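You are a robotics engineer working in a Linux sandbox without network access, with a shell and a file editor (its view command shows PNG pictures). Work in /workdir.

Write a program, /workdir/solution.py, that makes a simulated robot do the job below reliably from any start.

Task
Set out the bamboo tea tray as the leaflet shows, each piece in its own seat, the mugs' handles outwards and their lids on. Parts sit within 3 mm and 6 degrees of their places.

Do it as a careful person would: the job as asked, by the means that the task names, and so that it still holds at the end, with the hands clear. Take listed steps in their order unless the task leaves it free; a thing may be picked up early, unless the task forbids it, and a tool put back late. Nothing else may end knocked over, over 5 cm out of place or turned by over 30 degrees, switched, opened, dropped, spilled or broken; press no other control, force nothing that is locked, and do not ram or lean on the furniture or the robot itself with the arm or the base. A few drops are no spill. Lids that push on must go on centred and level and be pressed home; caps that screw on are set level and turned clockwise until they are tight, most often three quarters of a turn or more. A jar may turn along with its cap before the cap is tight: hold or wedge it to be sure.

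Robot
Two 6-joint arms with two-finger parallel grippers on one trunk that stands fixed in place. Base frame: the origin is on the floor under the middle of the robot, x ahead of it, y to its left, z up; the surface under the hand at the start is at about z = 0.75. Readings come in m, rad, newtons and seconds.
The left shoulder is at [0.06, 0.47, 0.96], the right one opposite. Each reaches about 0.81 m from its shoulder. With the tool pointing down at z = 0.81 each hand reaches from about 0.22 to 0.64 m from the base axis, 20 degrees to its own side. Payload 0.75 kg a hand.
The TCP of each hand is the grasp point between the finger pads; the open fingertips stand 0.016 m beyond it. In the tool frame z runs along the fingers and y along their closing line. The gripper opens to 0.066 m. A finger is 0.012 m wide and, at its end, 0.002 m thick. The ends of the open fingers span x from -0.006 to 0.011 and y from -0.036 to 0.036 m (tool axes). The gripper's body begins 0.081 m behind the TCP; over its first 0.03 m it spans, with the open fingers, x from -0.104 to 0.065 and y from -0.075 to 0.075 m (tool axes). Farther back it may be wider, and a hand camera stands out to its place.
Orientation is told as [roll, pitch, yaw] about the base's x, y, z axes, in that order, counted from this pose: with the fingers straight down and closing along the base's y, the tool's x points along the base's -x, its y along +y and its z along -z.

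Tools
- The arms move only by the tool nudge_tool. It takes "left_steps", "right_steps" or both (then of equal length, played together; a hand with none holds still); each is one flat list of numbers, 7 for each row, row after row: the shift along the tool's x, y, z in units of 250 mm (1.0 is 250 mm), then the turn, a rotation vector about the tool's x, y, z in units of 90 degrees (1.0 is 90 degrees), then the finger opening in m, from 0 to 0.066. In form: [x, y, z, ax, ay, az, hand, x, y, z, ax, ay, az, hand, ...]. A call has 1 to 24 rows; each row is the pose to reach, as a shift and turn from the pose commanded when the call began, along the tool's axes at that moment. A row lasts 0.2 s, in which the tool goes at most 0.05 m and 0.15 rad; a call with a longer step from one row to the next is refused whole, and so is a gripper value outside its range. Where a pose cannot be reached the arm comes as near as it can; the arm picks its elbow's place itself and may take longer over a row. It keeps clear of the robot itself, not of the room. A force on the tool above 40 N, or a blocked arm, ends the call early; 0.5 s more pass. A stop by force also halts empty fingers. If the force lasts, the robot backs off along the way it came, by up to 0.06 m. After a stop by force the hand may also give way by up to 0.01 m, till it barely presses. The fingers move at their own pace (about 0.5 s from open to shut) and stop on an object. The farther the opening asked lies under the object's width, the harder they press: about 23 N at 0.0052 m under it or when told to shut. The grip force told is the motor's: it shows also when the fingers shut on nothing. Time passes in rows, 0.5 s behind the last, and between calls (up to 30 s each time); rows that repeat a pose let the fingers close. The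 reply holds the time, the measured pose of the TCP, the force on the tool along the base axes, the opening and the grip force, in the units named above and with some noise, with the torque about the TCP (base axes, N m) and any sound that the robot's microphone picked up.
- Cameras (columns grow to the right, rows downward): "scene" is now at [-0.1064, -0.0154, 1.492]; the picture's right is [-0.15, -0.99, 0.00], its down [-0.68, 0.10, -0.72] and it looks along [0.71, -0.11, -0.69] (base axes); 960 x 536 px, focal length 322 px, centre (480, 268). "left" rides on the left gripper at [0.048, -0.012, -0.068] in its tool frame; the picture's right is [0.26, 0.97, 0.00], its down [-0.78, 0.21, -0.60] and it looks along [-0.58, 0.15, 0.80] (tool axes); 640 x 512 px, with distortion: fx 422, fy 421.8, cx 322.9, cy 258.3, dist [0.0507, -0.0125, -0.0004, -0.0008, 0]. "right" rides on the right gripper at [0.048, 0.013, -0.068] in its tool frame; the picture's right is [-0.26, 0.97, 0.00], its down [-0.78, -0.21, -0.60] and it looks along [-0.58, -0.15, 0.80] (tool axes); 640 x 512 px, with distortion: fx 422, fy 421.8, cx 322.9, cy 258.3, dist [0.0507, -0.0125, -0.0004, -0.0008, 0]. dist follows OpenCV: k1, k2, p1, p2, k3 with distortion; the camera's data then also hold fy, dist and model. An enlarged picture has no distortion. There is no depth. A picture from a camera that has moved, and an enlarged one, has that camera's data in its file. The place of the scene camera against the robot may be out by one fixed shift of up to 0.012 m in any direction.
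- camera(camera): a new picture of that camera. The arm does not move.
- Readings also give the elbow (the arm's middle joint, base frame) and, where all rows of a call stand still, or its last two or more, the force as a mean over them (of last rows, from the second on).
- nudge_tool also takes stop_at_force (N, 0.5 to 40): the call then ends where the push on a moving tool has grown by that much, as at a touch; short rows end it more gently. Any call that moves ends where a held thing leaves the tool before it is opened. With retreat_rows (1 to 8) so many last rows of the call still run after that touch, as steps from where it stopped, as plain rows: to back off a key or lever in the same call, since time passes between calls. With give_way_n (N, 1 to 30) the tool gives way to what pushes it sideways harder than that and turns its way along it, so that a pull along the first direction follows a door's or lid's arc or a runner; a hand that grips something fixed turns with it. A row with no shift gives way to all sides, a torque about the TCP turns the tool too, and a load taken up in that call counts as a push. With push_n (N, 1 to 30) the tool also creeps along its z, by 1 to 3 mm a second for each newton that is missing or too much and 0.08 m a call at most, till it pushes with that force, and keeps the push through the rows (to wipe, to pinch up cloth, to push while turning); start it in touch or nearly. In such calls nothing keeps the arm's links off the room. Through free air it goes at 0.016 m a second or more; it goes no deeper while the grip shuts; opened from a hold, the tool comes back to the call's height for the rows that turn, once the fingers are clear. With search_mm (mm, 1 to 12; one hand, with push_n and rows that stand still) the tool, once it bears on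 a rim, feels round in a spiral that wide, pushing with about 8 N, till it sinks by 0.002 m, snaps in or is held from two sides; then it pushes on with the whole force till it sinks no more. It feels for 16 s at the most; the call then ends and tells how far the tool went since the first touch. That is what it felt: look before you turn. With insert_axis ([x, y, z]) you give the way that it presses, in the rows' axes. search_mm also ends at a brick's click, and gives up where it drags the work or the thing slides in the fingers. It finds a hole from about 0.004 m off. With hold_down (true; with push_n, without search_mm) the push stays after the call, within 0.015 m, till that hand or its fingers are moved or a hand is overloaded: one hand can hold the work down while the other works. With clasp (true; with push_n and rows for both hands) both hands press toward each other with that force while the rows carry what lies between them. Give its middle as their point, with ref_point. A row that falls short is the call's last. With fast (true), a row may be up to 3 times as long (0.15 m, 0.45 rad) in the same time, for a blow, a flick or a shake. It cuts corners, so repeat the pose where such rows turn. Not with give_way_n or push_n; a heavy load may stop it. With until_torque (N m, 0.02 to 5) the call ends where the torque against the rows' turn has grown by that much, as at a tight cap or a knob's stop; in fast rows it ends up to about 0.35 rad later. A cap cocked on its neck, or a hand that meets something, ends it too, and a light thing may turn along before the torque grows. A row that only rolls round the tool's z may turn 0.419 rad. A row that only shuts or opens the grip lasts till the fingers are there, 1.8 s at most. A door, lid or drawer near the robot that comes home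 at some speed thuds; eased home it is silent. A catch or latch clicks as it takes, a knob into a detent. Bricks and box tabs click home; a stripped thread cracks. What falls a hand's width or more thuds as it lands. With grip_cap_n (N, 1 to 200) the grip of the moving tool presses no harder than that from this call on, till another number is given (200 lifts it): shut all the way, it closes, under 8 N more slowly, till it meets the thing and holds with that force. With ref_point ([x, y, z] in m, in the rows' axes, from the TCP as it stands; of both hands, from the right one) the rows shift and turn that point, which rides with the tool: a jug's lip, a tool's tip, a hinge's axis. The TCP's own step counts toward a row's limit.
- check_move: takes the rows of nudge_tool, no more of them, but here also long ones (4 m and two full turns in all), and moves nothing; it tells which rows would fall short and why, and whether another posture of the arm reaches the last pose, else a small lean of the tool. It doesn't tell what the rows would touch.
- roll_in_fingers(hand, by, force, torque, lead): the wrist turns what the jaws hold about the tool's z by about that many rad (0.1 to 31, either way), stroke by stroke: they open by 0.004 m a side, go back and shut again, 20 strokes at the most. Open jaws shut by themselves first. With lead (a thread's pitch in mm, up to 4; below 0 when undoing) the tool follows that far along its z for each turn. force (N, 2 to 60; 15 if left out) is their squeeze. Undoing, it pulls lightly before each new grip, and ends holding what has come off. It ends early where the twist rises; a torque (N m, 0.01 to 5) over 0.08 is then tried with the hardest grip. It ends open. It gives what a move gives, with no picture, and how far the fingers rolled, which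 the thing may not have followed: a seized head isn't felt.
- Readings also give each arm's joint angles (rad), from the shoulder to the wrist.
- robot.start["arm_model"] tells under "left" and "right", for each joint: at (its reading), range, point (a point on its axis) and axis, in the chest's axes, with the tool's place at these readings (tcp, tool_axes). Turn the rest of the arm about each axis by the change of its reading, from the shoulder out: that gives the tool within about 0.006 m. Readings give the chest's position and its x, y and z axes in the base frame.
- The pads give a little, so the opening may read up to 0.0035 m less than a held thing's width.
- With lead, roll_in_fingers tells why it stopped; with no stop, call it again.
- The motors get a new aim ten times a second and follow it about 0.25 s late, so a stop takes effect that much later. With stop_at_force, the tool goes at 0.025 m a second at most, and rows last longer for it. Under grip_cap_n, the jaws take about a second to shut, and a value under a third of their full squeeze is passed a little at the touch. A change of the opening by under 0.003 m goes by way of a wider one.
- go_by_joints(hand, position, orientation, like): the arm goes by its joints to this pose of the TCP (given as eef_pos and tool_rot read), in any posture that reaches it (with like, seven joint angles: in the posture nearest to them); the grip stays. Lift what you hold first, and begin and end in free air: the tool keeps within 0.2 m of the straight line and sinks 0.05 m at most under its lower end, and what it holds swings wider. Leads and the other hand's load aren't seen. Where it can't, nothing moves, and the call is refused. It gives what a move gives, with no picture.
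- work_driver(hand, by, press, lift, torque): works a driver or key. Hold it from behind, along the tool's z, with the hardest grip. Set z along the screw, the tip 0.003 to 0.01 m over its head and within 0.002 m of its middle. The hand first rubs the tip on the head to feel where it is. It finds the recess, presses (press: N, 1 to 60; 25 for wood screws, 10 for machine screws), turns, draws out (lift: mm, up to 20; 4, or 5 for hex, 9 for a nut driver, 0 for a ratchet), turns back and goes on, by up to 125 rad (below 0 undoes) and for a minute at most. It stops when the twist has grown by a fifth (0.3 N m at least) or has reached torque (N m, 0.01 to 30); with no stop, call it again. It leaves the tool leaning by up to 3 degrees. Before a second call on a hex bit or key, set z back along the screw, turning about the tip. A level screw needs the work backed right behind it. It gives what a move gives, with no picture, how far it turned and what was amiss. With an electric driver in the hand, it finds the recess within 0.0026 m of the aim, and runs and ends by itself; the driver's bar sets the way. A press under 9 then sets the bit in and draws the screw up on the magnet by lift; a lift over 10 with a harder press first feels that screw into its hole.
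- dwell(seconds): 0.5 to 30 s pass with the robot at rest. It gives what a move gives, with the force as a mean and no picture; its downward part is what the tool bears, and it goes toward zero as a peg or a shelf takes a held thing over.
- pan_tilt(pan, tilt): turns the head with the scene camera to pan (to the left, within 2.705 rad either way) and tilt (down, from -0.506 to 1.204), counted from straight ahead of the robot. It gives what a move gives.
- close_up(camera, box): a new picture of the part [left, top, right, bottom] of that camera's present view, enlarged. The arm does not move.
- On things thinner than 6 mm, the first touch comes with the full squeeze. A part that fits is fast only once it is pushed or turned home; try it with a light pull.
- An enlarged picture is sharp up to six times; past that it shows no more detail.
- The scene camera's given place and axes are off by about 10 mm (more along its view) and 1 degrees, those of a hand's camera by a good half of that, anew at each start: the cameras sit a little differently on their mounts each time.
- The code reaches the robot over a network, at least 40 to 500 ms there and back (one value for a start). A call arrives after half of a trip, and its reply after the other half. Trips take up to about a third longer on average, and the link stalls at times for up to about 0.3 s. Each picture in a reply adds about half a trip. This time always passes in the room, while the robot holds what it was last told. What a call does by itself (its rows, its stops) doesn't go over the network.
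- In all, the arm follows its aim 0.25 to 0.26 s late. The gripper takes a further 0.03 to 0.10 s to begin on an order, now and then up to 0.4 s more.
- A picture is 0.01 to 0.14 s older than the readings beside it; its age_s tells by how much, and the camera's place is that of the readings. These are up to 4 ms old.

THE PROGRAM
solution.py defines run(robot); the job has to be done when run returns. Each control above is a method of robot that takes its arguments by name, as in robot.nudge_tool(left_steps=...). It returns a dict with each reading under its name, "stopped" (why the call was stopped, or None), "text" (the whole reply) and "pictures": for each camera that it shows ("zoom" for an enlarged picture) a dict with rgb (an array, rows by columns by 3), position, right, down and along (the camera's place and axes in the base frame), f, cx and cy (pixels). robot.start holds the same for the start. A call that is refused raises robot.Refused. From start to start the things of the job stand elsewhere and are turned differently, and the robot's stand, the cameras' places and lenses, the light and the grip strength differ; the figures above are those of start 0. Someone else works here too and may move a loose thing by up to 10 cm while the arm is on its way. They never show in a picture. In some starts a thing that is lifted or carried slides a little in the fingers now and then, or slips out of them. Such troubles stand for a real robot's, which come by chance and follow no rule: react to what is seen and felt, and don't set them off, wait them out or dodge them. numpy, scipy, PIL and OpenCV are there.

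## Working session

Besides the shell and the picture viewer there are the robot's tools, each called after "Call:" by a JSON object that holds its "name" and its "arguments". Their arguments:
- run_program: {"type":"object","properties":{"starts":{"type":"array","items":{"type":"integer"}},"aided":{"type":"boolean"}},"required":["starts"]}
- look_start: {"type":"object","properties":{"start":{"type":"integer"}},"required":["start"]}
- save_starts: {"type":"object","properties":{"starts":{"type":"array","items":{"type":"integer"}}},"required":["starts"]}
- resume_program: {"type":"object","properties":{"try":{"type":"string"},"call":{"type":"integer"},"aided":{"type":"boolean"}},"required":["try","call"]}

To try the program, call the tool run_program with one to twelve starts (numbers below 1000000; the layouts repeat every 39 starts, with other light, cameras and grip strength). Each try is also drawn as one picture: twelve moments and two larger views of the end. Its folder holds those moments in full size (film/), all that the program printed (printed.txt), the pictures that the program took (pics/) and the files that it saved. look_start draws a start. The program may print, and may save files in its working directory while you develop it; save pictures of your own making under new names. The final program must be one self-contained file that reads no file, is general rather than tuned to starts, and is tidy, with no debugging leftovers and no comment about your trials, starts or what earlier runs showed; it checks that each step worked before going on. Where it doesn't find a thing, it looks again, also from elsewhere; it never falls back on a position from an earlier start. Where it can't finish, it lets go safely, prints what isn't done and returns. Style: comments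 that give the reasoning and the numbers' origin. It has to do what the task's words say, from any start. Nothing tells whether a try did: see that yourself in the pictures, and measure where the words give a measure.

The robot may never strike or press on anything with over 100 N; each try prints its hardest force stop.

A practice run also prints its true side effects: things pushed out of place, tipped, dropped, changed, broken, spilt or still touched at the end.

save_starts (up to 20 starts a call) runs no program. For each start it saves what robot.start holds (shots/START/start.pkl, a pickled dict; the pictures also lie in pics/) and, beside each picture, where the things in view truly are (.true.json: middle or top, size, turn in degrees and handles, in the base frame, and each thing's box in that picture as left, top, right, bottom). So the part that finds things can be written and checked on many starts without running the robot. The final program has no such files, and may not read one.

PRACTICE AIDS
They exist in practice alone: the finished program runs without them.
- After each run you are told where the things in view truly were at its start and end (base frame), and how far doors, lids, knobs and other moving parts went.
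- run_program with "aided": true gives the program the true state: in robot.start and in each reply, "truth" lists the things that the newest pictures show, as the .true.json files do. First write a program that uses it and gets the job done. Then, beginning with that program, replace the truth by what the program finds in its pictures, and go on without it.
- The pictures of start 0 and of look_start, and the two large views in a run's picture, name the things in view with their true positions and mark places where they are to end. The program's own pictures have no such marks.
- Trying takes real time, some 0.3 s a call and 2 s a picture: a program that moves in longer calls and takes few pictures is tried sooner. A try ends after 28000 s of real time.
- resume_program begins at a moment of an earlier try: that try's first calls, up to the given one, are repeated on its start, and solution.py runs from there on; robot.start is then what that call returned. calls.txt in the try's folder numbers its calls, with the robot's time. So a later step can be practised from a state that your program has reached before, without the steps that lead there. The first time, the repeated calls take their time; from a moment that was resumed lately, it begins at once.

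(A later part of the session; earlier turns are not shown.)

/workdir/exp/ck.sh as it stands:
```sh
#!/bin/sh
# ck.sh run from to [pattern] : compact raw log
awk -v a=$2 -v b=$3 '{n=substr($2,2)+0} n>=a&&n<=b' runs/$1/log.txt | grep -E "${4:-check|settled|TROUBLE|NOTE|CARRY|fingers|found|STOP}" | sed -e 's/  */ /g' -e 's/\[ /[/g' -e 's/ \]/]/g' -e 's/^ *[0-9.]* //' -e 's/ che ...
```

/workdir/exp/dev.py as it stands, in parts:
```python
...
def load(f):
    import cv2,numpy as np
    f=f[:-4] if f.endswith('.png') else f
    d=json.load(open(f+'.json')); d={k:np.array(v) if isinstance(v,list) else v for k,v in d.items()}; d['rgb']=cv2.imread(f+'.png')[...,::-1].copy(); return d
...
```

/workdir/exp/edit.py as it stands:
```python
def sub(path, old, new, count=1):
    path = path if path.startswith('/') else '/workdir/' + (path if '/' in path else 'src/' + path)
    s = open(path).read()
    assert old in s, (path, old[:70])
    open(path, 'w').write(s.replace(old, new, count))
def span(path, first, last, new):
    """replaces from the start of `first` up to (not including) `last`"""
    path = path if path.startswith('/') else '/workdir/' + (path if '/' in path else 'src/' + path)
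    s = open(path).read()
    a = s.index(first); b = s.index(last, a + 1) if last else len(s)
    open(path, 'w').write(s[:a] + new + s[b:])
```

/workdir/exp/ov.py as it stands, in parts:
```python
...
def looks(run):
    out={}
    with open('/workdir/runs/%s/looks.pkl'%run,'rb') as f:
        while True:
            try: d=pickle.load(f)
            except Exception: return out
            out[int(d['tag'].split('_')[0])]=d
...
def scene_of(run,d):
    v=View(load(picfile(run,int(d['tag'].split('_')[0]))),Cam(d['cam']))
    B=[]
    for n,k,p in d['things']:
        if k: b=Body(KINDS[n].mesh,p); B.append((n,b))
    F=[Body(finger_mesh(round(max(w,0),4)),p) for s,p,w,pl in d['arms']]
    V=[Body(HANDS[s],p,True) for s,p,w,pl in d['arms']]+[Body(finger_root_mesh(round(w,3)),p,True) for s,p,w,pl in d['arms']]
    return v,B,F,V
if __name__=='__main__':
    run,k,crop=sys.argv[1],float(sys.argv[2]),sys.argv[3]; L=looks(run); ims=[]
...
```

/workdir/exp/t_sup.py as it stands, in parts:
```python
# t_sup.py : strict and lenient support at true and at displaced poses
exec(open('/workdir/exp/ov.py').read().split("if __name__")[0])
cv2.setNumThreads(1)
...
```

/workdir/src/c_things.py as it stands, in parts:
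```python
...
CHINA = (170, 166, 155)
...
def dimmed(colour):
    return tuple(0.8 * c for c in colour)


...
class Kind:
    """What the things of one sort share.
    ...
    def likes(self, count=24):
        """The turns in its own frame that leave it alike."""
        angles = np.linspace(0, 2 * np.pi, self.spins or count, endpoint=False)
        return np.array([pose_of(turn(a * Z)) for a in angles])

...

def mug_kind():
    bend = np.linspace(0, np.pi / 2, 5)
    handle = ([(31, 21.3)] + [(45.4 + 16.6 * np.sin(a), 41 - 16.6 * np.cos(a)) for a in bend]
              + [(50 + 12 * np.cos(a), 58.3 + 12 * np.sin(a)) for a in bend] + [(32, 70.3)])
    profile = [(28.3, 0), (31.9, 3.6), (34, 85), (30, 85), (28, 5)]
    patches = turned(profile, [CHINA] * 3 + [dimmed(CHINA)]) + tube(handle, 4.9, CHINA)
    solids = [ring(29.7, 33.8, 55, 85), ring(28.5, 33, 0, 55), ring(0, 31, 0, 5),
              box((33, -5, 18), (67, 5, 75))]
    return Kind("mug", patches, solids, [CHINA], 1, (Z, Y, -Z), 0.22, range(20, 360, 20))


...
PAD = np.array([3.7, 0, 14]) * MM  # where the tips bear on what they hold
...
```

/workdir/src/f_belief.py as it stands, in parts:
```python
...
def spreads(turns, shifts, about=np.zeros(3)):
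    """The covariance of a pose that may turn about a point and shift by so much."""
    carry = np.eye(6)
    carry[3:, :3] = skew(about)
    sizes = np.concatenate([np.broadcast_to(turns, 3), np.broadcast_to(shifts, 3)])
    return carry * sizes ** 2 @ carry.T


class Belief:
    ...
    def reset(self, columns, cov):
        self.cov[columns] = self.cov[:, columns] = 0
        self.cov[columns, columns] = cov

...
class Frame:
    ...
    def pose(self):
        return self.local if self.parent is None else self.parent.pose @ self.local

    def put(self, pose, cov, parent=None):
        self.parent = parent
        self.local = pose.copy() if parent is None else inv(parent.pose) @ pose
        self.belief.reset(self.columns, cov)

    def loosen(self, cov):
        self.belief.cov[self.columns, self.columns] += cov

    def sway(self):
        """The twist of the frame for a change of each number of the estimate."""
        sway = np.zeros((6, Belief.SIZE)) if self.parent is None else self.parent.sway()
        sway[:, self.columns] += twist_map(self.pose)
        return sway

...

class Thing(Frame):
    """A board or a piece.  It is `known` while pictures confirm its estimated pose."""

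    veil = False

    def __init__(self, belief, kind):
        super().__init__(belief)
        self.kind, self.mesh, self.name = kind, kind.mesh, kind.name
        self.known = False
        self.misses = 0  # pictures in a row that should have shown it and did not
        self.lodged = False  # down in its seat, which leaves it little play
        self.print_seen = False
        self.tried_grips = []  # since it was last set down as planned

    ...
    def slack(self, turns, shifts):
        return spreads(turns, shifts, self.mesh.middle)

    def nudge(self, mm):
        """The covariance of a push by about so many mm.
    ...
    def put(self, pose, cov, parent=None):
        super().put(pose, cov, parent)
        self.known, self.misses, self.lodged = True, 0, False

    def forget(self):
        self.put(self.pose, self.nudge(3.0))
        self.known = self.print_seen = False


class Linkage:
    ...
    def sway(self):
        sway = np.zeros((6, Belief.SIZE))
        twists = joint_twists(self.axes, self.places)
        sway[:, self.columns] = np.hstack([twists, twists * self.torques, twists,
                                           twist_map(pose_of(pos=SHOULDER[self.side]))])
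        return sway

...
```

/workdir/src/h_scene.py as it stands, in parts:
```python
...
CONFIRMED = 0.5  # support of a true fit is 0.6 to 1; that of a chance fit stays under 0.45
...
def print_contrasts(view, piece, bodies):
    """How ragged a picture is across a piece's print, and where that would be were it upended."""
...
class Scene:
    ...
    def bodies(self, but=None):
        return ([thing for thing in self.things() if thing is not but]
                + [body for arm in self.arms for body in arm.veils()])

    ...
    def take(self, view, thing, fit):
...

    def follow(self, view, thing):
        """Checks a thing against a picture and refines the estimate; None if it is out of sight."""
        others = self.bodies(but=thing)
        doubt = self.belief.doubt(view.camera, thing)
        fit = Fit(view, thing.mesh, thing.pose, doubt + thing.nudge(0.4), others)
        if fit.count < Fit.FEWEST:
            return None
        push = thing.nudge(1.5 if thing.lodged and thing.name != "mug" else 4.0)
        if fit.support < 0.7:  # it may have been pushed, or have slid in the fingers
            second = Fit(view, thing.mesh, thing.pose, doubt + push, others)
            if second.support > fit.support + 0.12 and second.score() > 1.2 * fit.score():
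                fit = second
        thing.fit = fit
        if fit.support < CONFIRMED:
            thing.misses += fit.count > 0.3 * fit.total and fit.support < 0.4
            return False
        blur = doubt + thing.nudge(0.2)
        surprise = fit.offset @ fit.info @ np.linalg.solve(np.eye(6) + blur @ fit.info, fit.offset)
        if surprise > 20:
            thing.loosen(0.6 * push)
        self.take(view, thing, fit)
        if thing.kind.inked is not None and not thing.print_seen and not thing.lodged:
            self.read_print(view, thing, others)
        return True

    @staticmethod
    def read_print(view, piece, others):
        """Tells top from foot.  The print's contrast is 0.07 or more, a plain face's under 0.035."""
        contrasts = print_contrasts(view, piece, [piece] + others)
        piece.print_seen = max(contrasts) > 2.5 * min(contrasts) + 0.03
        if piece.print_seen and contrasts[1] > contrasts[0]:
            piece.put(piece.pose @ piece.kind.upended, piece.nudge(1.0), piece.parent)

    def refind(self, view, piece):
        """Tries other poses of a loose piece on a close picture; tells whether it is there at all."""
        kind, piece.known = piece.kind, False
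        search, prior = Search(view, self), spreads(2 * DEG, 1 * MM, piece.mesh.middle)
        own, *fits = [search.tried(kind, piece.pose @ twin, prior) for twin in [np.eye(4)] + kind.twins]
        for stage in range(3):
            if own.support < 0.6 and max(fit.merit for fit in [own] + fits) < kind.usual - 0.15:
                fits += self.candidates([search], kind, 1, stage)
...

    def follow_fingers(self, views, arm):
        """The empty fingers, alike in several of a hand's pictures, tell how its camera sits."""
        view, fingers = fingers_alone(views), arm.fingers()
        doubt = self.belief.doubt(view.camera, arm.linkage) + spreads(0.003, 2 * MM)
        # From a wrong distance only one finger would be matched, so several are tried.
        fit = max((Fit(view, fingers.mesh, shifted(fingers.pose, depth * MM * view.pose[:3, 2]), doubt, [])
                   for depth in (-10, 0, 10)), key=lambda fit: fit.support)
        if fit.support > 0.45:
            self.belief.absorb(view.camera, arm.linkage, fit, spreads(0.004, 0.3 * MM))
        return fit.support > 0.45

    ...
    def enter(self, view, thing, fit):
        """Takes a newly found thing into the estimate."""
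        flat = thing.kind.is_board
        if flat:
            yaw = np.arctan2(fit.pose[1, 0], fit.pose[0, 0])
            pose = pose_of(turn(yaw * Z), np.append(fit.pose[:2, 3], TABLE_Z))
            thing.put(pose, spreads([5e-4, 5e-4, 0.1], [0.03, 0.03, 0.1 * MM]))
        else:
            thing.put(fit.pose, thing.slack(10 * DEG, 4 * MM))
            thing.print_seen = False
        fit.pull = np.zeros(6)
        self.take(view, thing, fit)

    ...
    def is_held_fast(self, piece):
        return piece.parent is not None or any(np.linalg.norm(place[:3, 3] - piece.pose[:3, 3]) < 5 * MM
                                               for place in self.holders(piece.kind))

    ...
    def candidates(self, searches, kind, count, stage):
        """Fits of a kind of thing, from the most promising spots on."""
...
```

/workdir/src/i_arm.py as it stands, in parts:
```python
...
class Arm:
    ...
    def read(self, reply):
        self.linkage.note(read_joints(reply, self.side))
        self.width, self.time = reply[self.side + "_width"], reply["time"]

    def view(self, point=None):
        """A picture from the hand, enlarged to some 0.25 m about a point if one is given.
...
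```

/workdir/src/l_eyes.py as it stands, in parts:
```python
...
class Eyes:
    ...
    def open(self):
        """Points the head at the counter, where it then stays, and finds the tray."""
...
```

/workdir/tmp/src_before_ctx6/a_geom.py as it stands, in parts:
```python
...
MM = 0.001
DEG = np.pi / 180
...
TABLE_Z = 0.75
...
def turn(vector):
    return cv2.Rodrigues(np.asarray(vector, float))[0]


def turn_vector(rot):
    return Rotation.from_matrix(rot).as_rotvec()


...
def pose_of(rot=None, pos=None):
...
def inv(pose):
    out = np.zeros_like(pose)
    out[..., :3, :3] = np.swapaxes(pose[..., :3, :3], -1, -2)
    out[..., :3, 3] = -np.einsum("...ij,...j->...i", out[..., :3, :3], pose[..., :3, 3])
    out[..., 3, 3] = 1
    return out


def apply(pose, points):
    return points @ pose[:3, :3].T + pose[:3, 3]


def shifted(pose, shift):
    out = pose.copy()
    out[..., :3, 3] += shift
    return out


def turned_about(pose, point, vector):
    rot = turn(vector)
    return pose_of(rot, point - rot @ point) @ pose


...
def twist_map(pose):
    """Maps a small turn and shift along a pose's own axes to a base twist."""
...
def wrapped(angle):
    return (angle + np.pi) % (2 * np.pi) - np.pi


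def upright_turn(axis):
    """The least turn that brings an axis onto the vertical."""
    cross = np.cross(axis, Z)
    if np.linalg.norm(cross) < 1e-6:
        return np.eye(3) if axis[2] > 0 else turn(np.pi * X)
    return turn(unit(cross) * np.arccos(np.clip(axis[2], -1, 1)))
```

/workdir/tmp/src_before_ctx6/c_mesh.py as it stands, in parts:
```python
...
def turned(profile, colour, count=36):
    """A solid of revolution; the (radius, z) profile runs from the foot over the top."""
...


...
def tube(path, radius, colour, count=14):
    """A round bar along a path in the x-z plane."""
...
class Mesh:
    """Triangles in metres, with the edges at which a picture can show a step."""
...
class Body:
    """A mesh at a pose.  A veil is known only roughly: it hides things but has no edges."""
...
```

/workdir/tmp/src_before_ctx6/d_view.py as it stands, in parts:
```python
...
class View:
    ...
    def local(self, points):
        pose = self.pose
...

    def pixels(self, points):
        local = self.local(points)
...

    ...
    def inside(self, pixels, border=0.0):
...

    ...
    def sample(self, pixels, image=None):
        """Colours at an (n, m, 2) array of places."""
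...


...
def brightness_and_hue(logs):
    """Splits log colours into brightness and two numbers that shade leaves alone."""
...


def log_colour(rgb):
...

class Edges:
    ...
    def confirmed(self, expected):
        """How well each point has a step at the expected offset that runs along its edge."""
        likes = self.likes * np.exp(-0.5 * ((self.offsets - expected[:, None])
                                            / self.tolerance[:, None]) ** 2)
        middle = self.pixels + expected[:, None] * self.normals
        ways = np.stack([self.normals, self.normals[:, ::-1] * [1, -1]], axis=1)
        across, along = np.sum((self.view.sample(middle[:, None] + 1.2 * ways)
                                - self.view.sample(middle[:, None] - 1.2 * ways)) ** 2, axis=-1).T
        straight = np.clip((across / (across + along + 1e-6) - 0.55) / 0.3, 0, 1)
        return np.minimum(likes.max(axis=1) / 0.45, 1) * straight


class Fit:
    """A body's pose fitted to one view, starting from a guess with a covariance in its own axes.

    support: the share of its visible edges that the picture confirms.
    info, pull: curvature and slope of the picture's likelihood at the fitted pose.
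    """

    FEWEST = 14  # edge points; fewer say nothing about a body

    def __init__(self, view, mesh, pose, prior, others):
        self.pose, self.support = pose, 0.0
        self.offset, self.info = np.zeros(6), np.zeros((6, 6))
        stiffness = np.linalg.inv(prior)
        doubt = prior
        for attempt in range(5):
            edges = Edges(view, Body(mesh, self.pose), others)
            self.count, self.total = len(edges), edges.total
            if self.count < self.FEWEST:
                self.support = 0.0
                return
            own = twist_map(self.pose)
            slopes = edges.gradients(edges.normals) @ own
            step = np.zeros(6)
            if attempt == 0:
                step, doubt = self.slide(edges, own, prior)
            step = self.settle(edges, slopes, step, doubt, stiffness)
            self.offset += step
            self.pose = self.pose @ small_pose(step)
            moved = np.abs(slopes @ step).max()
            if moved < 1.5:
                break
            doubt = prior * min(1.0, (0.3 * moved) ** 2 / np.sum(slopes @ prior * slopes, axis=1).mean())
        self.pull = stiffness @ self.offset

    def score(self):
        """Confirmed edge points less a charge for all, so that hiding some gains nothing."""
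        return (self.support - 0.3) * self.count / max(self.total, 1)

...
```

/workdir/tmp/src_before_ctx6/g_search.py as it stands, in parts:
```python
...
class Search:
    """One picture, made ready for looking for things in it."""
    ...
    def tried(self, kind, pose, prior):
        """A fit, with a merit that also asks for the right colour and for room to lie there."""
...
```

```bash
cd /workdir && W=170 sh exp/ck.sh 015_start18 1385 1475 "check|settled|TROUBLE|NOTE|CARRY|fingers|found|STOP|refind|see" | cut -c1-170
```

```text
c1389 NOTE glance False ['red carton', 'lid', 'divider', 'divider'] cpu 0.4
c1389 TROUBLE in pick something has been moved
c1396 see 1394_zoom tra:0.78 lefmat:0.78 rigmat:0.83 org:0.36! spo:0.98 spo:0.50 mug:0.90 yelcar:0.81 sugsti:0.77 sugsti:0.86 cofsti:0.61 cofsti:0.76 redcar:0.08! grecar:
c1396 see 1395_zoom lefmat:0.81 tra:0.76 mug:0.89 mug:0.96 inf:0.85 sugsti:0.78 sugsti:0.88 cofsti:0.67 cofsti:0.78 inf:0.83 lid:0.92 lid:0.23! redcar:0.00! org:0.23!
c1396 see 1396_zoom rigmat:0.87 tra:0.86 spo:0.98 yelcar:0.82 grecar:0.76 org:0.45! div:0.01! mil:0.96 mil:0.92
c1396 see 1394_zoom tra:0.78 lefmat:0.78 rigmat:0.83 org:0.35! spo:0.97 spo:0.50 mug:0.90 yelcar:0.82 sugsti:0.77 sugsti:0.86 cofsti:0.62 cofsti:0.76 redcar:0.08! grecar:
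c1396 see 1395_zoom lefmat:0.81 tra:0.76 mug:0.89 mug:0.95 inf:0.85 sugsti:0.78 sugsti:0.88 cofsti:0.62 cofsti:0.78 inf:0.83 lid:0.92 lid:0.25! redcar:0.00! org:0.23!
c1396 see 1396_zoom rigmat:0.87 tra:0.86 spo:0.98 yelcar:0.82 grecar:0.76 org:0.44! div:0.01! mil:0.96 mil:0.92
c1397 CARRY mug [550.7 250.1 800.8] tilt 0 seat [-62. -96. 8.] left cost 1.0 w5 pad[-21.1 22.7 73.2] lean 20>20 seat drop 0 cpu 427
c1401 see 1401_left lefmat:0.76 mug:0.74 tra:0.55
c1401 found mug 0.86 [530.1 235.9 800.6] tilt 0 e[-15.9 -10.1 -0.4] tilt 0/0
c1401 refind mug True cpu 1.8
c1401 NOTE rethink in pick 
c1401 CARRY mug [530.1 235.9 800.6] tilt 0 seat [-62. -96. 8.] left cost 1.0 w5 pad[9.1 -29.6 73.2] lean 20>20 seat drop 0 cpu 430
c1406 see 1406_left lefmat:0.99 mug:0.87 mug:0.97 tra:0.96
c1406 found mug 0.96 [533. 268. 800.7] tilt 0 e[-13. 22. -0.3] tilt 0/0
c1406 refind mug True cpu 1.2
c1406 NOTE rethink in pick 
c1406 CARRY mug [549.7 404.1 800.6] tilt 0 seat [-62. -96. 8.] left cost 1.0 w5 pad[-21.1 22.7 73.2] lean 20>20 seat drop 0 cpu 432
c1411 see 1411_left lefmat:0.89 mug:0.74
c1411 refind mug True cpu 1.4
c1413 see 1413_left lefmat:0.91 mug:0.73
c1413 T 0.73 e[3.7 6. -0.4] tilt 0/0
c1415 fingers l asked 0.0 read 4.9
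c1421 see 1421_left tra:0.80 mug:0.83 spo:0.86 spo:0.96 rigmat:0.86
c1422 see 1422_rightzoom tra:0.70 lefmat:0.61 mug:0.87 spo:0.70 org:0.14! spo:0.47! yelcar:0.52 mug:0.96 sugsti:0.73 sugsti:0.73 redcar:0.09! mil:0.81 div:0.08! div:0.29!
c1423 see 1423_zoom tra:0.71 rigmat:0.79 mug:0.83 spo:0.95 spo:0.19! yelcar:0.68 mil:0.96
c1423 T 0.83 h[-3.2 -0.5 0.3 0.9 -1. -0.7] s[2.3 2.1 1.3 -3.6 4.2 26.5] e[6.1 3.7 0.4] tilt 3/3
c1425 see 1425_left tra:0.87 mug:0.83 spo:0.88 spo:0.98 rigmat:0.81
c1426 see 1426_rightzoom tra:0.72 mug:0.86 lefmat:0.58 spo:0.70 spo:0.53 org:0.12! yelcar:0.60 sugsti:0.75 rigmat:0.99 sugsti:0.77 mil:0.81 mug:0.91 redcar:0.01! div:0.13
c1427 see 1427_zoom tra:0.72 rigmat:0.82 mug:0.84 spo:0.95 spo:0.06! yelcar:0.78 mil:0.93
c1427 T 0.84 h[-3.2 -0.5 0.3 0.8 -1. -0.7] s[-0.1 0.2 -0.2 -2.8 -0.9 8.7] e[6.4 4.3 0.2] tilt 0/0
c1431 S [0.1 0.2 -0. -0.9 0.7 11.2]
c1433 see 1433_left tra:0.81 mug:0.82 spo:0.88 rigmat:0.82
c1434 see 1434_rightzoom tra:0.73 mug:0.82 lefmat:0.70 spo:0.72 spo:0.49! org:0.17! yelcar:0.62 rigmat:0.95 sugsti:0.79 sugsti:0.70 mil:0.82 redcar:0.02! div:0.22!
c1434 T 0.82 h[-3.3 -0.5 0.3 0.8 -1. -0.7] s[0.2 -0.1 -0. -0. 1.6 4.3] e[6.8 3.8 0.9] tilt 0/0
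c1436 see 1436_left tra:0.85 mug:0.83 spo:0.87 rigmat:0.80
c1437 see 1437_rightzoom tra:0.75 mug:0.85 spo:0.73 spo:0.51 lefmat:0.78 yelcar:0.62 org:0.18! rigmat:0.98 sugsti:0.69 mil:0.80 sugsti:0.62 div:0.04!
c1437 T 0.85 h[-3.2 -0.2 0.2 0.7 -1. -0.5] s[-0.1 0.1 -0.2 -1.4 0.9 0.6] e[6.3 3.8 0.2] tilt 0/0
c1438 fingers l asked 15.0 read 14.6
c1440 see 1440_left tra:0.86 mug:0.82 spo:0.86 spo:1.00 rigmat:0.89
c1441 see 1441_rightzoom tra:0.77 mug:0.85 spo:0.73 spo:0.53 lefmat:0.89 yelcar:0.61 org:0.18! rigmat:0.98 sugsti:0.71 mil:0.81 sugsti:0.69 redcar:0.00!
c1442 see 1442_zoom tra:0.70 rigmat:0.80 mug:0.82 spo:0.96 spo:0.27! yelcar:0.77 mil:0.95
c1442 T 0.82 s[-0. 0.1 -0.2 -1.7 0.6 0.4] e[6.9 4.3 -0.] tilt 0/0
c1442 CARRY mug [533.2 268. 801.4] tilt 1 seat [-62. 96. 8.] left cost 0.2 w5 pad[-23.3 20.6 73.2] lean 1>0 seat drop 0 cpu 439
c1447 see 1447_left mug:0.66 lefmat:0.87 sugsti:0.70 tra:0.78
c1447 found mug 0.86 [549.1 244.4 801.1] tilt 0 e[3.1 -1.6 0.1] tilt 0/0
c1447 refind mug True cpu 1.8
c1447 NOTE rethink in pick 
c1447 CARRY mug [549.1 244.4 801.1] tilt 0 seat [-62. 96. 8.] left cost 0.2 w5 pad[-29.5 -9.9 73.2] lean 0>0 seat drop 0 cpu 442
c1450 see 1450_left tra:0.59 mug:0.66 lefmat:0.97 org:0.48! sugsti:0.77 sugsti:0.95 cofsti:0.60 redcar:0.04! div:0.08!
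c1450 found mug 0.72 [540.5 236.8 801.1] tilt 0 e[-5.5 -9.2 0.1] tilt 0/0
c1450 refind mug True cpu 1.8
c1450 NOTE rethink in pick 
c1450 CARRY mug [540.5 236.8 801.1] tilt 0 seat [-62. 96. 8.] left cost 0.2 w5 pad[-24.3 -19.3 73.2] lean 0>0 seat drop 0 cpu 445
c1453 see 1453_left tra:0.63 mug:0.73 lefmat:0.69 sugsti:0.90 spo:0.75 spo:0.67
c1453 refind mug True cpu 1.6
c1455 see 1455_left tra:0.67 mug:0.68 lefmat:0.74 sugsti:0.89 spo:0.73 spo:0.66
c1455 T 0.68 e[-5.3 -9.2 0.1] tilt 0/0
c1457 fingers l asked 0.0 read 4.5
c1462 see 1462_left tra:0.75 lefmat:0.90 mug:0.89 sugsti:0.82 org:0.49! spo:1.00
c1463 see 1463_rightzoom lefmat:0.83 tra:0.58 spo:0.20! mug:0.84 sugsti:0.87 sugsti:0.82 mug:0.95 inf:0.61 yelcar:0.76 spo:1.00 org:0.01! lid:0.71 inf:0.29!
c1464 see 1464_zoom tra:0.61 lefmat:0.81 org:0.41! mug:0.58 spo:0.96 spo:0.50 mug:0.84 yelcar:0.73 div:0.00! div:0.04! mil:0.96 mil:0.93
c1464 T 0.58 h[-1.5 0.2 0.1 -0.2 -0.8 0.] s[-1. 0.9 0. 0.6 -1.6 29.1] e[20.8 14.8 0.3] tilt 1/1
c1466 see 1466_left tra:0.74 mug:0.86 lefmat:0.81 sugsti:0.76 spo:1.00
c1467 see 1467_rightzoom lefmat:0.78 tra:0.53 spo:0.20! mug:0.83 spo:0.67 sugsti:0.89 sugsti:0.85 mug:0.93 yelcar:0.74 org:0.00! inf:0.15!
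c1468 see 1468_zoom tra:0.63 lefmat:0.82 org:0.39! mug:0.58 spo:0.96 spo:0.50 mug:0.85 yelcar:0.62 div:0.04! mil:0.93 mil:0.95
c1468 T 0.58 h[-1.5 0.2 0. -0.2 -0.9 -0.2] s[-0.1 0.3 0.1 -1.2 -1.4 11.1] e[20.1 14.6 0.5] tilt 0/0
c1470 S [-0.1 -0. -0.1 0.4 -0.5 11.3]
c1472 see 1472_left tra:0.77 mug:0.80 lefmat:0.87 spo:1.00 sugsti:0.92
c1473 see 1473_rightzoom lefmat:0.74 tra:0.53 spo:0.22! mug:0.83 spo:0.70 sugsti:0.88 sugsti:0.81 mug:0.92 yelcar:0.77 org:0.02! inf:0.05!
c1473 T 0.83 h[-1.5 0.2 -0. -0. -0.8 -0.3] s[0.1 -0.3 -0.1 2.3 0.1 2.7] e[19.8 15.6 0.3] tilt 0/0
c1475 see 1475_left tra:0.76 mug:0.79 lefmat:0.80 spo:1.00 sugsti:0.73
```

```bash
cd /workdir && python3 - <<'E'
import pickle,glob,numpy as np
R=[r for f in glob.glob('tmp/sup_*.pkl') for r in pickle.load(open(f,'rb'))]
T=np.array([r[4:8] for r in R]); F=np.array([r[8:12] for r in R]); F=F[F[:,0]>0]
print(len(T),len(F))
for nm,f in [('strict',lambda A:A[:,2]),('max-.12',lambda A:np.maximum(A[:,2],A[:,3]-.12)),('max-.2',lambda A:np.maximum(A[:,2],A[:,3]-.2)),('mean-.05',lambda A:(A[:,2]+A[:,3])/2-.05),('len-.15',lambda A:A[:,3]-.15)]:
    for lab,sel in (('all',lambda A:A[:,0]>0),('>30%',lambda A:A[:,1]>.3)):
        t=f(T[sel(T)]); g=f(F[sel(F)])
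        print(nm,lab,'true<.5 %.3f true<.4 %.3f | false>.5 %.3f false>.4 %.3f'%((t<.5).mean(),(t<.4).mean(),(g>.5).mean(),(g>.4).mean()))
E
```

```text
1946 1519
strict all true<.5 0.068 true<.4 0.042 | false>.5 0.234 false>.4 0.292
strict >30% true<.5 0.044 true<.4 0.024 | false>.5 0.200 false>.4 0.251
max-.12 all true<.5 0.027 true<.4 0.020 | false>.5 0.256 false>.4 0.321
max-.12 >30% true<.5 0.019 true<.4 0.014 | false>.5 0.216 false>.4 0.280
max-.2 all true<.5 0.032 true<.4 0.023 | false>.5 0.240 false>.4 0.306
max-.2 >30% true<.5 0.022 true<.4 0.016 | false>.5 0.202 false>.4 0.265
mean-.05 all true<.5 0.036 true<.4 0.024 | false>.5 0.230 false>.4 0.299
mean-.05 >30% true<.5 0.020 true<.4 0.015 | false>.5 0.200 false>.4 0.258
len-.15 all true<.5 0.047 true<.4 0.028 | false>.5 0.214 false>.4 0.264
len-.15 >30% true<.5 0.029 true<.4 0.017 | false>.5 0.188 false>.4 0.236
```

```bash
cd /workdir && python3 exp/ov.py 015_start18 1 0 1401 1447 1450 1463 1464 1462 2>&1 | tail -3
```

```text
(no output)
```

View /workdir/tmp/a.png

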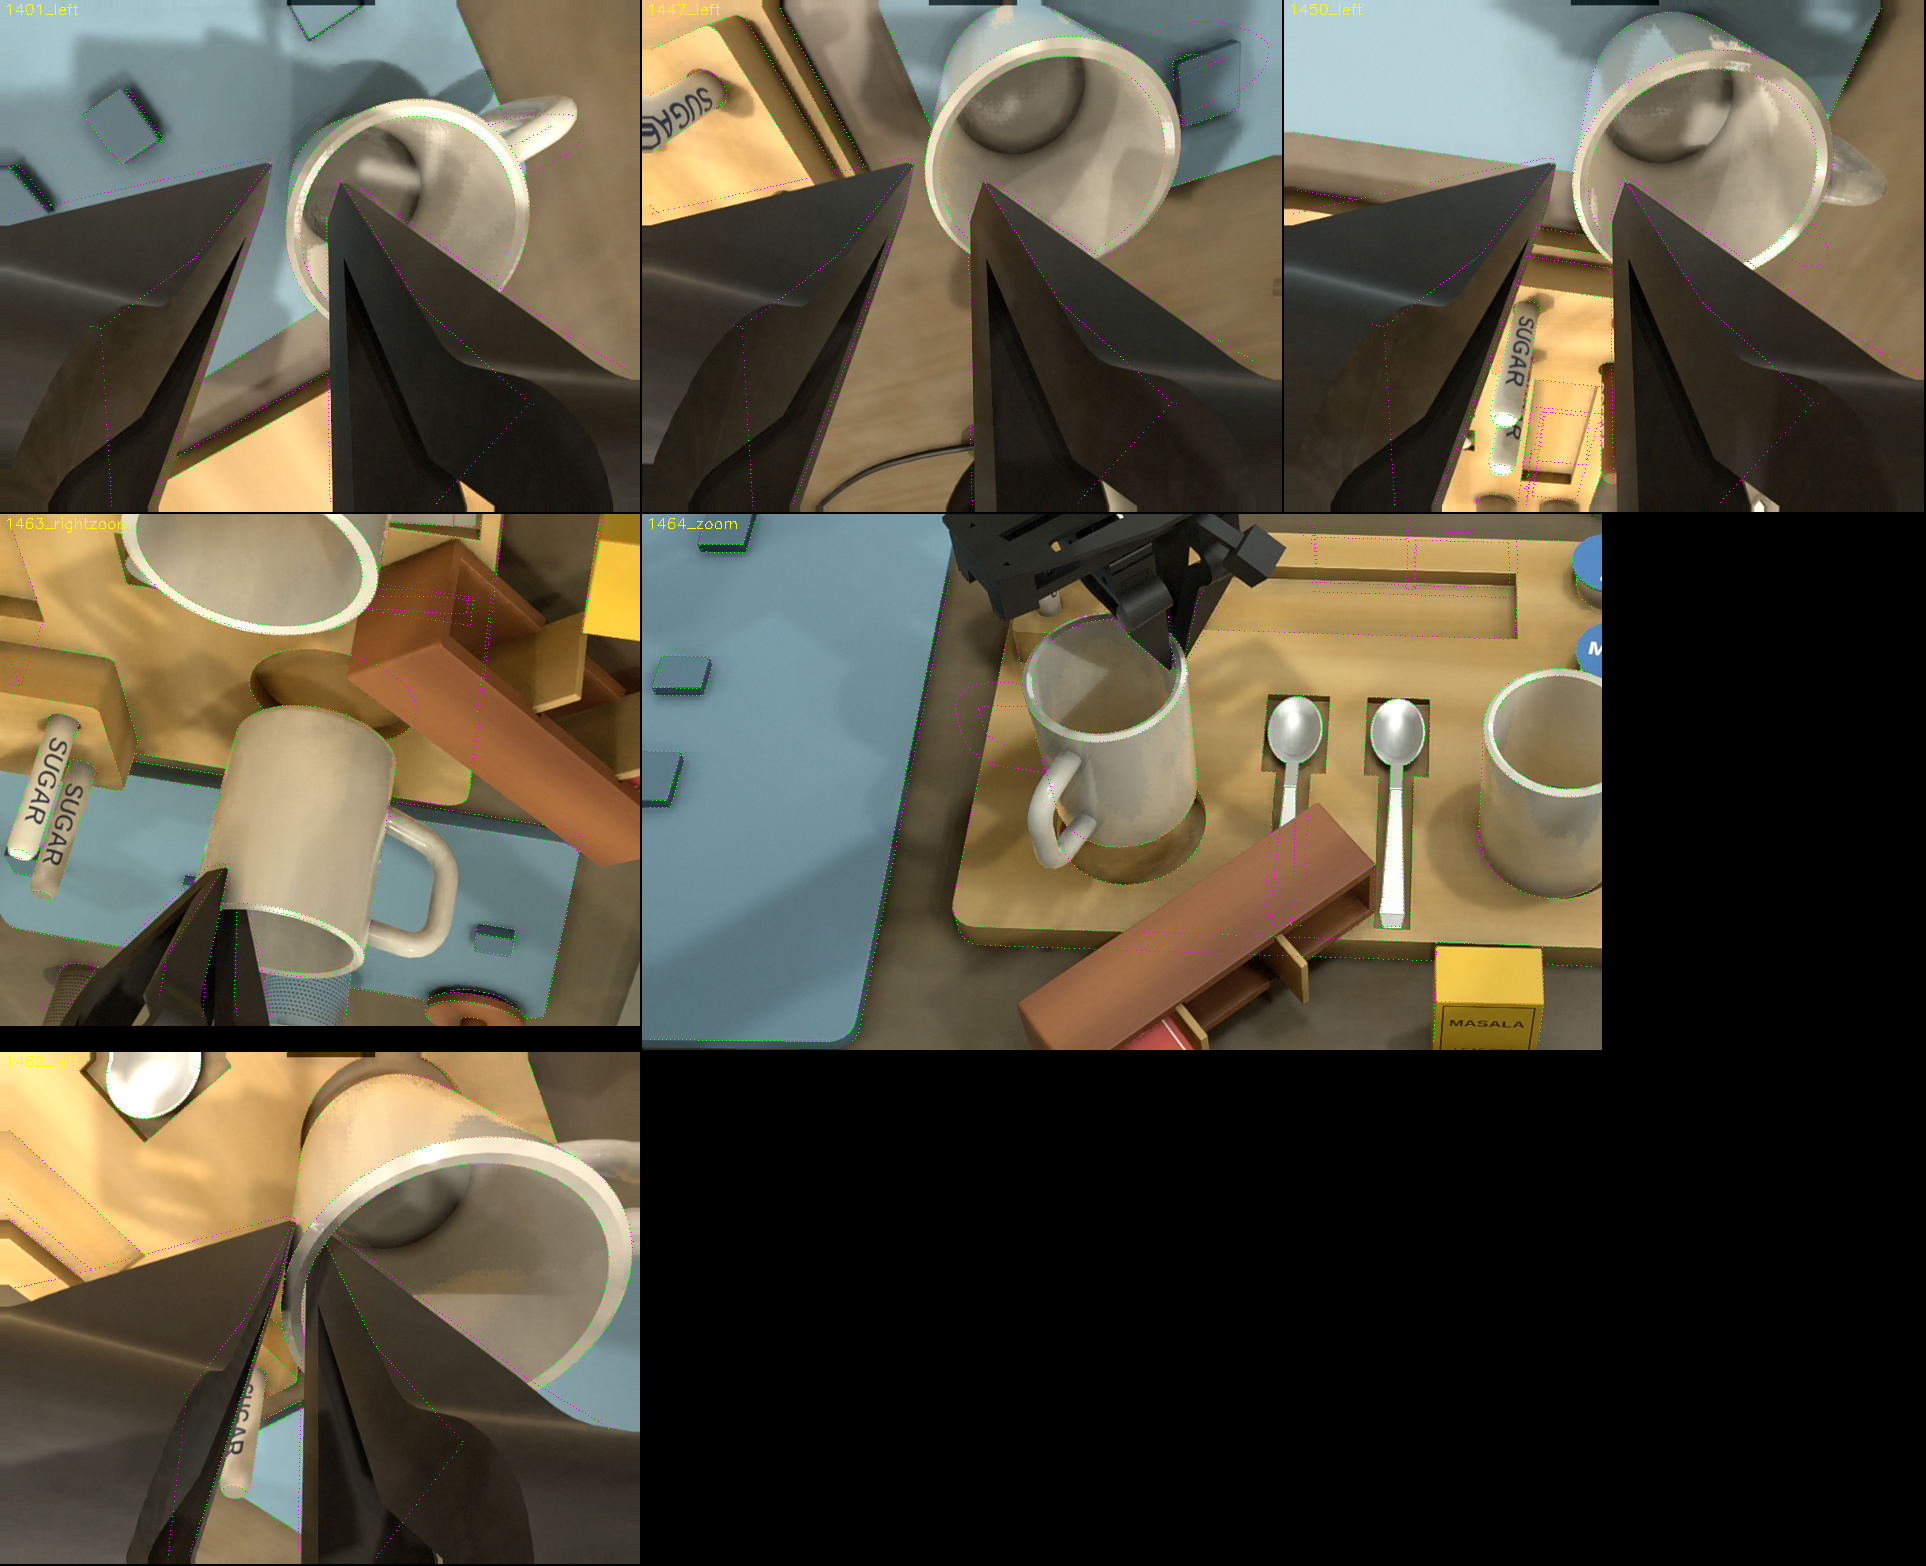

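```bash
cd /workdir && cp -r src tmp/src_015 && cat > tmp/e1.py <<'E'
exec(open('/workdir/exp/edit.py').read())
# ---- belief: anchors
sub('f_belief.py','''    def put(self, pose, cov, parent=None):
        self.parent = parent
        self.local = pose.copy() if parent is None else inv(parent.pose) @ pose
        self.belief.reset(self.columns, cov)
''','''    def put(self, pose, cov, parent=None, beside=None):
        """Sets the pose, known to cov against the parent or else against the frame it was found beside."""
        self.parent = parent
        self.local = pose.copy() if parent is None else inv(parent.pose) @ pose
        self.belief.reset(self.columns, cov)
        if beside is not None and parent is None:
            link, whole = np.linalg.solve(twist_map(pose), beside.sway()), self.belief.cov
            whole[self.columns] += link @ whole
            whole[:, self.columns] += whole @ link.T
''')
sub('f_belief.py','''    def put(self, pose, cov, parent=None):
        super().put(pose, cov, parent)
''','''    def put(self, pose, cov, parent=None, beside=None):
        super().put(pose, cov, parent, beside)
''')
sub('f_belief.py','''        self.print_seen = False
        self.tried''','''        self.oriented = False  # its print or its handle has been seen, so no other turn would fit
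        self.tried''')
sub('f_belief.py','self.known = self.print_seen = False','self.known = self.oriented = False')
sub('f_belief.py','''        self.parent = parent
        self.local = pose.copy()''','''        self.parent = parent
        self.local = pose.copy()''')
# ---- view: colour-blind evidence
sub('d_view.py','''        return np.minimum(likes.max(axis=1) / 0.45, 1) * straight
''','''        return np.minimum(likes.max(axis=1) / 0.45, 1) * straight

    def outlined(self, expected):
        """How well each point has any sharp step along its edge there; a sheen may change all colours."""
        marks = (self.pixels[:, None] + (expected[:, None] + np.outer(self.tolerance, np.linspace(-1, 1, 5))
                                         )[..., None] * self.normals[:, None])

        def step(way):
            before, after = (log_colour(self.view.sample(marks + sign * way[:, None])) for sign in (-1, 1))
            light, hue = brightness_and_hue(after - before)
            return light ** 2 + 2.5 * np.sum(hue ** 2, axis=-1) + 1e-9

        across, wide = step(1.5 * self.normals), step(4.5 * self.normals)
        along = step(1.5 * self.normals[:, ::-1] * [1, -1])
        return np.max(across / (across + 0.06 ** 2) * np.clip(4 * across / (across + along) - 2.4, 0, 1)
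                      * np.clip(4 * np.sqrt(across / wide) - 1.6, 0, 1), axis=1)
''')
sub('d_view.py','''    support: the share of its visible edges that the picture confirms.
''','''    support: the share of its visible edges that the picture confirms, with the right colours.
    presence: the same, or in any colours less the 0.12 that these gain by chance, if that is more.
''')
sub('d_view.py','''        self.pose, self.support = pose, 0.0
''','''        self.pose, self.support, self.presence = pose, 0.0, 0.0
''')
sub('d_view.py','''        self.pull = stiffness @ self.offset
''','''        self.pull = stiffness @ self.offset
        self.presence = max(self.support, edges.outlined(slopes @ step).mean() - 0.12)
''')
# ---- the mug's parts
sub('c_things.py','''def mug_kind():
    bend = np.linspace(0, np.pi / 2, 5)
    handle = ([(31, 21.3)] + [(45.4 + 16.6 * np.sin(a), 41 - 16.6 * np.cos(a)) for a in bend]
              + [(50 + 12 * np.cos(a), 58.3 + 12 * np.sin(a)) for a in bend] + [(32, 70.3)])
    profile = [(28.3, 0), (31.9, 3.6), (34, 85), (30, 85), (28, 5)]
    patches = turned(profile, [CHINA] * 3 + [dimmed(CHINA)]) + tube(handle, 4.9, CHINA)
    solids''','''def cup_patches():
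    return turned([(28.3, 0), (31.9, 3.6), (34, 85), (30, 85), (28, 5)], [CHINA] * 3 + [dimmed(CHINA)])


def handle_patches():
    bend = np.linspace(0, np.pi / 2, 5)
    return tube([(31, 21.3)] + [(45.4 + 16.6 * np.sin(a), 41 - 16.6 * np.cos(a)) for a in bend]
                + [(50 + 12 * np.cos(a), 58.3 + 12 * np.sin(a)) for a in bend] + [(32, 70.3)], 4.9, CHINA)


CUP, HANDLE = Mesh(cup_patches()), Mesh(handle_patches())


def mug_kind():
    solids''')
sub('c_things.py','''Kind("mug", patches, solids''','''Kind("mug", cup_patches() + handle_patches(), solids''')
E
python3 tmp/e1.py; cat exp/dev.py | head -60; grep -n "class Body" -A8 src/c_mesh.py; grep -n "rides_on\|wrapped(" src/*.py
```

```text
import json,pickle,glob,os,sys,time
def src(*names):
    for n in names: exec(compile(open('/workdir/src/'+n+'.py').read(),n,'exec'),globals())
def load(f):
    import cv2,numpy as np
    f=f[:-4] if f.endswith('.png') else f
    d=json.load(open(f+'.json')); d={k:np.array(v) if isinstance(v,list) else v for k,v in d.items()}; d['rgb']=cv2.imread(f+'.png')[...,::-1].copy(); return d
def draw(view,targets,bodies,k=1,gain=1.6,crop=None,spacing=3):
    im=(255*np.clip(view.rgb/255*gain,0,1)**0.8).astype(np.uint8)[...,::-1].copy()
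    im=cv2.resize(im,None,fx=k,fy=k,interpolation=cv2.INTER_CUBIC if k>1 else cv2.INTER_AREA); P=[]
    for t in targets:
        e=Edges(view,t,[b for b in bodies if b is not t],spacing,1500)
        if len(e):
            e.search(np.zeros((len(e),2)),3); off,w=e.matches(np.zeros(len(e)),1.0); P.append(e.pixels)
            for p,ww in zip((e.pixels+0.5)*k-0.5,w): cv2.circle(im,(int(round(p[0])),int(round(p[1]))),0 if k<2 else 1,(0,255,0) if ww>0.35 else (255,0,255),-1)
    if crop and P:
        P=np.vstack(P); a=np.maximum((P.min(0)-crop)*k,0).astype(int); b=((P.max(0)+crop)*k).astype(int); im=im[a[1]:b[1],a[0]:b[0]]
    return im
TRUE_NAME={'bamboo':'tray','infuser mug':'mug','tea infuser':'infuser','lid':'lid','spoon':'spoon','organiser':'organiser','divider':'divider','milk':'milk','breakfast':'red carton','masala':'yellow carton','mint':'green carton','sugar':'sugar stick','coffee':'coffee stick'}
def true_name(n):
    for k,v in TRUE_NAME.items():
        if k in n: return v
def compare(thing,truth):
    c=[t for t in truth if true_name(t['name'])==thing.name]
    if not c: return None
    t=min(c,key=lambda t:np.linalg.norm(np.array(t['centre'])-thing.middle)); return (thing.middle-t['centre'])*1e3,t
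def sheet(out,ims,W=1700):
    rows=[[]]
    for i in ims:
        if sum(j.shape[1] for j in rows[-1])+i.shape[1]>W and rows[-1]: rows.append([])
        rows[-1].append(i)
    R=[]
    for r in rows:
        h=max(i.shape[0] for i in r); R.append(np.hstack([np.pad(i,((0,h-i.shape[0]),(0,2),(0,0))) for i in r]))
    w=max(r.shape[1] for r in R)
    cv2.imwrite(out,np.vstack([np.pad(r,((0,2),(0,w-r.shape[1]),(0,0))) for r in R]))
157:class Body:
158-    """A mesh at a pose.  A veil is known only roughly: it hides things but has no edges."""
159-
160-    def __init__(self, mesh, pose, veil=False):
161-        self.mesh, self.pose, self.veil = mesh, pose, veil
src/a_geom.py:101:def wrapped(angle):
src/f_belief.py:104:    def rides_on(self, other):
src/f_belief.py:105:        return self.parent is other or isinstance(self.parent, Frame) and self.parent.rides_on(other)
```

```bash
cd /workdir && cat > tmp/e2.py <<'E'
exec(open('/workdir/exp/edit.py').read())
span('h_scene.py','    def follow(self, view, thing):','    def follow_fingers','''    def follow(self, view, thing):
        """Checks a thing against a picture and refines the estimate; None if it is out of sight."""
        others = self.bodies(but=thing)
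        doubt = self.belief.doubt(view.camera, thing)
        fit = Fit(view, thing.mesh, thing.pose, doubt + thing.nudge(0.4), others)
        if fit.count < Fit.FEWEST:
            return None
        push = thing.nudge(1.5 if thing.lodged and thing.name != "mug" else 4.0)
        if fit.presence < 0.7:  # it may have been pushed, or have slid in the fingers
            second = Fit(view, thing.mesh, thing.pose, doubt + push, others)
            if second.presence > fit.presence + 0.12 and second.score() > 1.2 * fit.score():
                fit = second
        thing.fit = fit
        if fit.presence < CONFIRMED:
            thing.misses += fit.count > 0.3 * fit.total and fit.presence < 0.4
            return False
        blur = doubt + thing.nudge(0.2)
        surprise = fit.offset @ fit.info @ np.linalg.solve(np.eye(6) + blur @ fit.info, fit.offset)
        if surprise > 20:
            thing.loosen(0.6 * push)
        self.take(view, thing, fit)
        if thing.name == "mug":
            self.read_handle(view, thing, others)
        elif thing.kind.inked is not None and not thing.oriented and not thing.lodged:
            self.read_print(view, thing, others)
        return True

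    @staticmethod
    def read_print(view, piece, others):
        """Tells top from foot.  The print's contrast is 0.07 or more, a plain face's under 0.035."""
        contrasts = print_contrasts(view, piece, [piece] + others)
        piece.oriented = max(contrasts) > 2.5 * min(contrasts) + 0.03
        if piece.oriented and contrasts[1] > contrasts[0]:
            piece.put(piece.pose @ piece.kind.upended, piece.nudge(1.0), piece.parent, view.camera)

    def read_handle(self, view, mug, others):
        """Tells which way a mug's handle points; its round body fits a picture at any turn."""
        if view.focal * 10 * MM < 8 * view.local(mug.middle)[2]:  # the handle is under 8 pixels thick
            return
        others = others + [Body(CUP, mug.pose)]
        prior = spreads(np.array([0.3, 0.3, 6]) * DEG, 0.4 * MM, 45 * MM * Z)
        own = Fit(view, HANDLE, mug.pose, prior, others)
        if mug.oriented and (own.count < 0.25 * own.total or own.presence > 0.55):
            best = own
        else:
            best = max([own] + [Fit(view, HANDLE, mug.pose @ twin, prior, others) for twin in mug.kind.twins],
                       key=Fit.score)
        if best.presence > 0.62 and best.count > max(0.25 * best.total, 35):
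            turned_by = turn_vector((inv(mug.pose) @ best.pose)[:3, :3])[2]
            if abs(turned_by) > 3 * DEG:
                mug.local = mug.local @ pose_of(turn(turned_by * Z))
                mug.loosen(spreads(2 * DEG * Z, 0) + mug.nudge(0.5))
            mug.oriented = True

    def refind(self, view, piece):
        """Tries other poses of a loose piece on a close picture; tells whether it is there at all."""
        kind, piece.known = piece.kind, False
        search, fits = Search(view, self), []
        own = search.tried(kind, piece.pose, spreads(2 * DEG, 1 * MM, piece.mesh.middle))
        for stage in range(3):
            if own.presence < 0.6 and max(fit.merit for fit in [own] + fits) < kind.usual - 0.15:
                fits += self.candidates([search], kind, 1, stage)
        best = max(fits, key=Fit.evidence, default=own)
        if best.merit > 0.6 and best.presence > own.presence + 0.1:
            self.enter(view, piece, best)
        piece.known |= own.presence > CONFIRMED
        return piece.known

    def refind_held(self, view, piece):
        """Tries a held piece swivelled and slid in the fingers; tells whether it was found."""
        tool, others = piece.parent.pose, self.bodies(but=piece)
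        fits = [Fit(view, piece.mesh, shifted(turned_about(piece.pose, apply(tool, PAD), angle * tool[:3, 1]),
                                              -slide * Z), piece.nudge(4.0), others)
                for angle in np.arange(-60, 61, 12) * DEG for slide in (0, 8 * MM)]
        best = max(fits, key=Fit.score)
        found = best.support > 0.6 and best.presence > 0.72  # of so many tries, one may pass 0.6 by chance
        if found:
            piece.put(best.pose, piece.nudge(3.0), piece.parent)
            self.follow(view, piece)
        return found

''')
sub('h_scene.py','''        flat = thing.kind.is_board
        if flat:
            yaw = np.arctan2(fit.pose[1, 0], fit.pose[0, 0])
            pose = pose_of(turn(yaw * Z), np.append(fit.pose[:2, 3], TABLE_Z))
            thing.put(pose, spreads([5e-4, 5e-4, 0.1], [0.03, 0.03, 0.1 * MM]))
        else:
            thing.put(fit.pose, thing.slack(10 * DEG, 4 * MM))
            thing.print_seen = False
''','''        if thing.kind.is_board:  # it lies flat on the counter, which tells the camera's height and tilt
            yaw = np.arctan2(fit.pose[1, 0], fit.pose[0, 0])
            pose = pose_of(turn(yaw * Z), np.append(fit.pose[:2, 3], TABLE_Z))
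            thing.put(pose, spreads([5e-4, 5e-4, 0.3], [0.3, 0.3, 0.1 * MM]))
        else:
            thing.put(fit.pose, thing.slack(10 * DEG, 4 * MM), beside=view.camera)
            thing.oriented = self.is_held_fast(thing)
''')
sub('d_view.py','return (self.support - 0.3) * self.count / max(self.total, 1)','return (self.presence - 0.3) * self.count / max(self.total, 1)')
span('a_geom.py','def wrapped(angle):','def upright_turn','')
span('f_belief.py','''
    def rides_on(self''','''

class Thing''','')
E
python3 tmp/e2.py; sed -n 95,112p src/f_belief.py
cat > exp/t_handle.py <<'E'
# t_handle.py run.. : read_handle from wrong yaws on the program's pictures
exec(open('/workdir/exp/ov.py').read().split("if __name__")[0])
cv2.setNumThreads(1); rng=np.random.default_rng(0)
for run in sys.argv[1:]:
    L=looks(run); out=[]
    for n in sorted(L)[10::7]:
        d=L[n]; v,B,F,V=scene_of(run,d)
        for name,b in B:
            if name!='mug' or not v.inside(v.pixels(apply(b.pose,40*MM*Z)),20) or v.local(b.pose[:3,3])[2]<0.03: continue
            sc=Scene(); m=sc.pieces[3]; others=[x for _,x in B if x is not b]+F+V
            f=Fit(v,m.mesh,b.pose,spreads(0.5*DEG,0.5*MM,m.mesh.middle),others)
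            if f.presence<0.5: continue
            m.put(f.pose@pose_of(turn(rng.uniform(0,6.28)*Z)),np.eye(6)*1e-8); t0=time.process_time()
            sc.read_handle(v,m,others); dt=time.process_time()-t0
            h=Fit(v,HANDLE,f.pose,spreads(np.array([0.3, 0.3, 6]) * DEG, 0.4 * MM, 45 * MM * Z),others+[Body(CUP,f.pose)])
            out.append((n,m.oriented,np.degrees(turn_vector((inv(f.pose)@m.pose)[:3,:3])[2]),h.presence,h.count/max(h.total,1),dt))
    A=np.array(out,float); o=A[:,1]>0; vis=A[:,4]>.25
    print(run,len(A),'oriented',o.sum(),'handle visible',vis.sum(),'of these found',(o&vis).sum(),'presence pct',np.percentile(A[vis,3],[3,10,50]).round(2),'err sd',np.std(A[o&(abs(A[:,2])<8),2]).round(1),'cpu',A[:,5].mean().round(2),'WRONG',[(int(a[0]),int(a[2]),round(a[3],2),round(a[4],2)) for a in A[o&(abs(A[:,2])>8)]])
E
(timeout 550 python3 exp/t_handle.py 015_start9 015_start14 > tmp/h1.txt &  timeout 550 python3 exp/t_handle.py 015_start11 015_start0 > tmp/h2.txt; wait); cat tmp/h1.txt tmp/h2.txt
```

```text
    def correct(self, step):
        """Moves the frame.  Its doubt stays put in space, lest a common shift seem measured."""
        if step.any():
            self.local = self.local @ small_pose(step)
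            back, cov = twist_map(inv(small_pose(step))), self.belief.cov
            cov[self.columns] = back @ cov[self.columns]
            cov[:, self.columns] = cov[:, self.columns] @ back.T


class Thing(Frame):
    """A board or a piece.  It is `known` while pictures confirm its estimated pose."""

    veil = False

    def __init__(self, belief, kind):
        super().__init__(belief)
        self.kind, self.mesh, self.name = kind, kind.mesh, kind.name
015_start9 32 oriented 15 handle visible 17 of these found 15 presence pct [0.78 0.82 0.9 ] err sd 0.3 cpu 0.56 WRONG []
015_start14 28 oriented 11 handle visible 10 of these found 10 presence pct [0.71 0.71 0.87] err sd 0.4 cpu 0.43 WRONG [(834, -8, np.float64(0.89), np.float64(0.72)), (1060, 47, np.float64(0.0), np.float64(0.0))]
015_start11 46 oriented 24 handle visible 27 of these found 24 presence pct [0.77 0.8  0.86] err sd 0.3 cpu 0.49 WRONG []
015_start0 65 oriented 36 handle visible 38 of these found 36 presence pct [0.72 0.75 0.9 ] err sd 0.6 cpu 0.51 WRONG []
```

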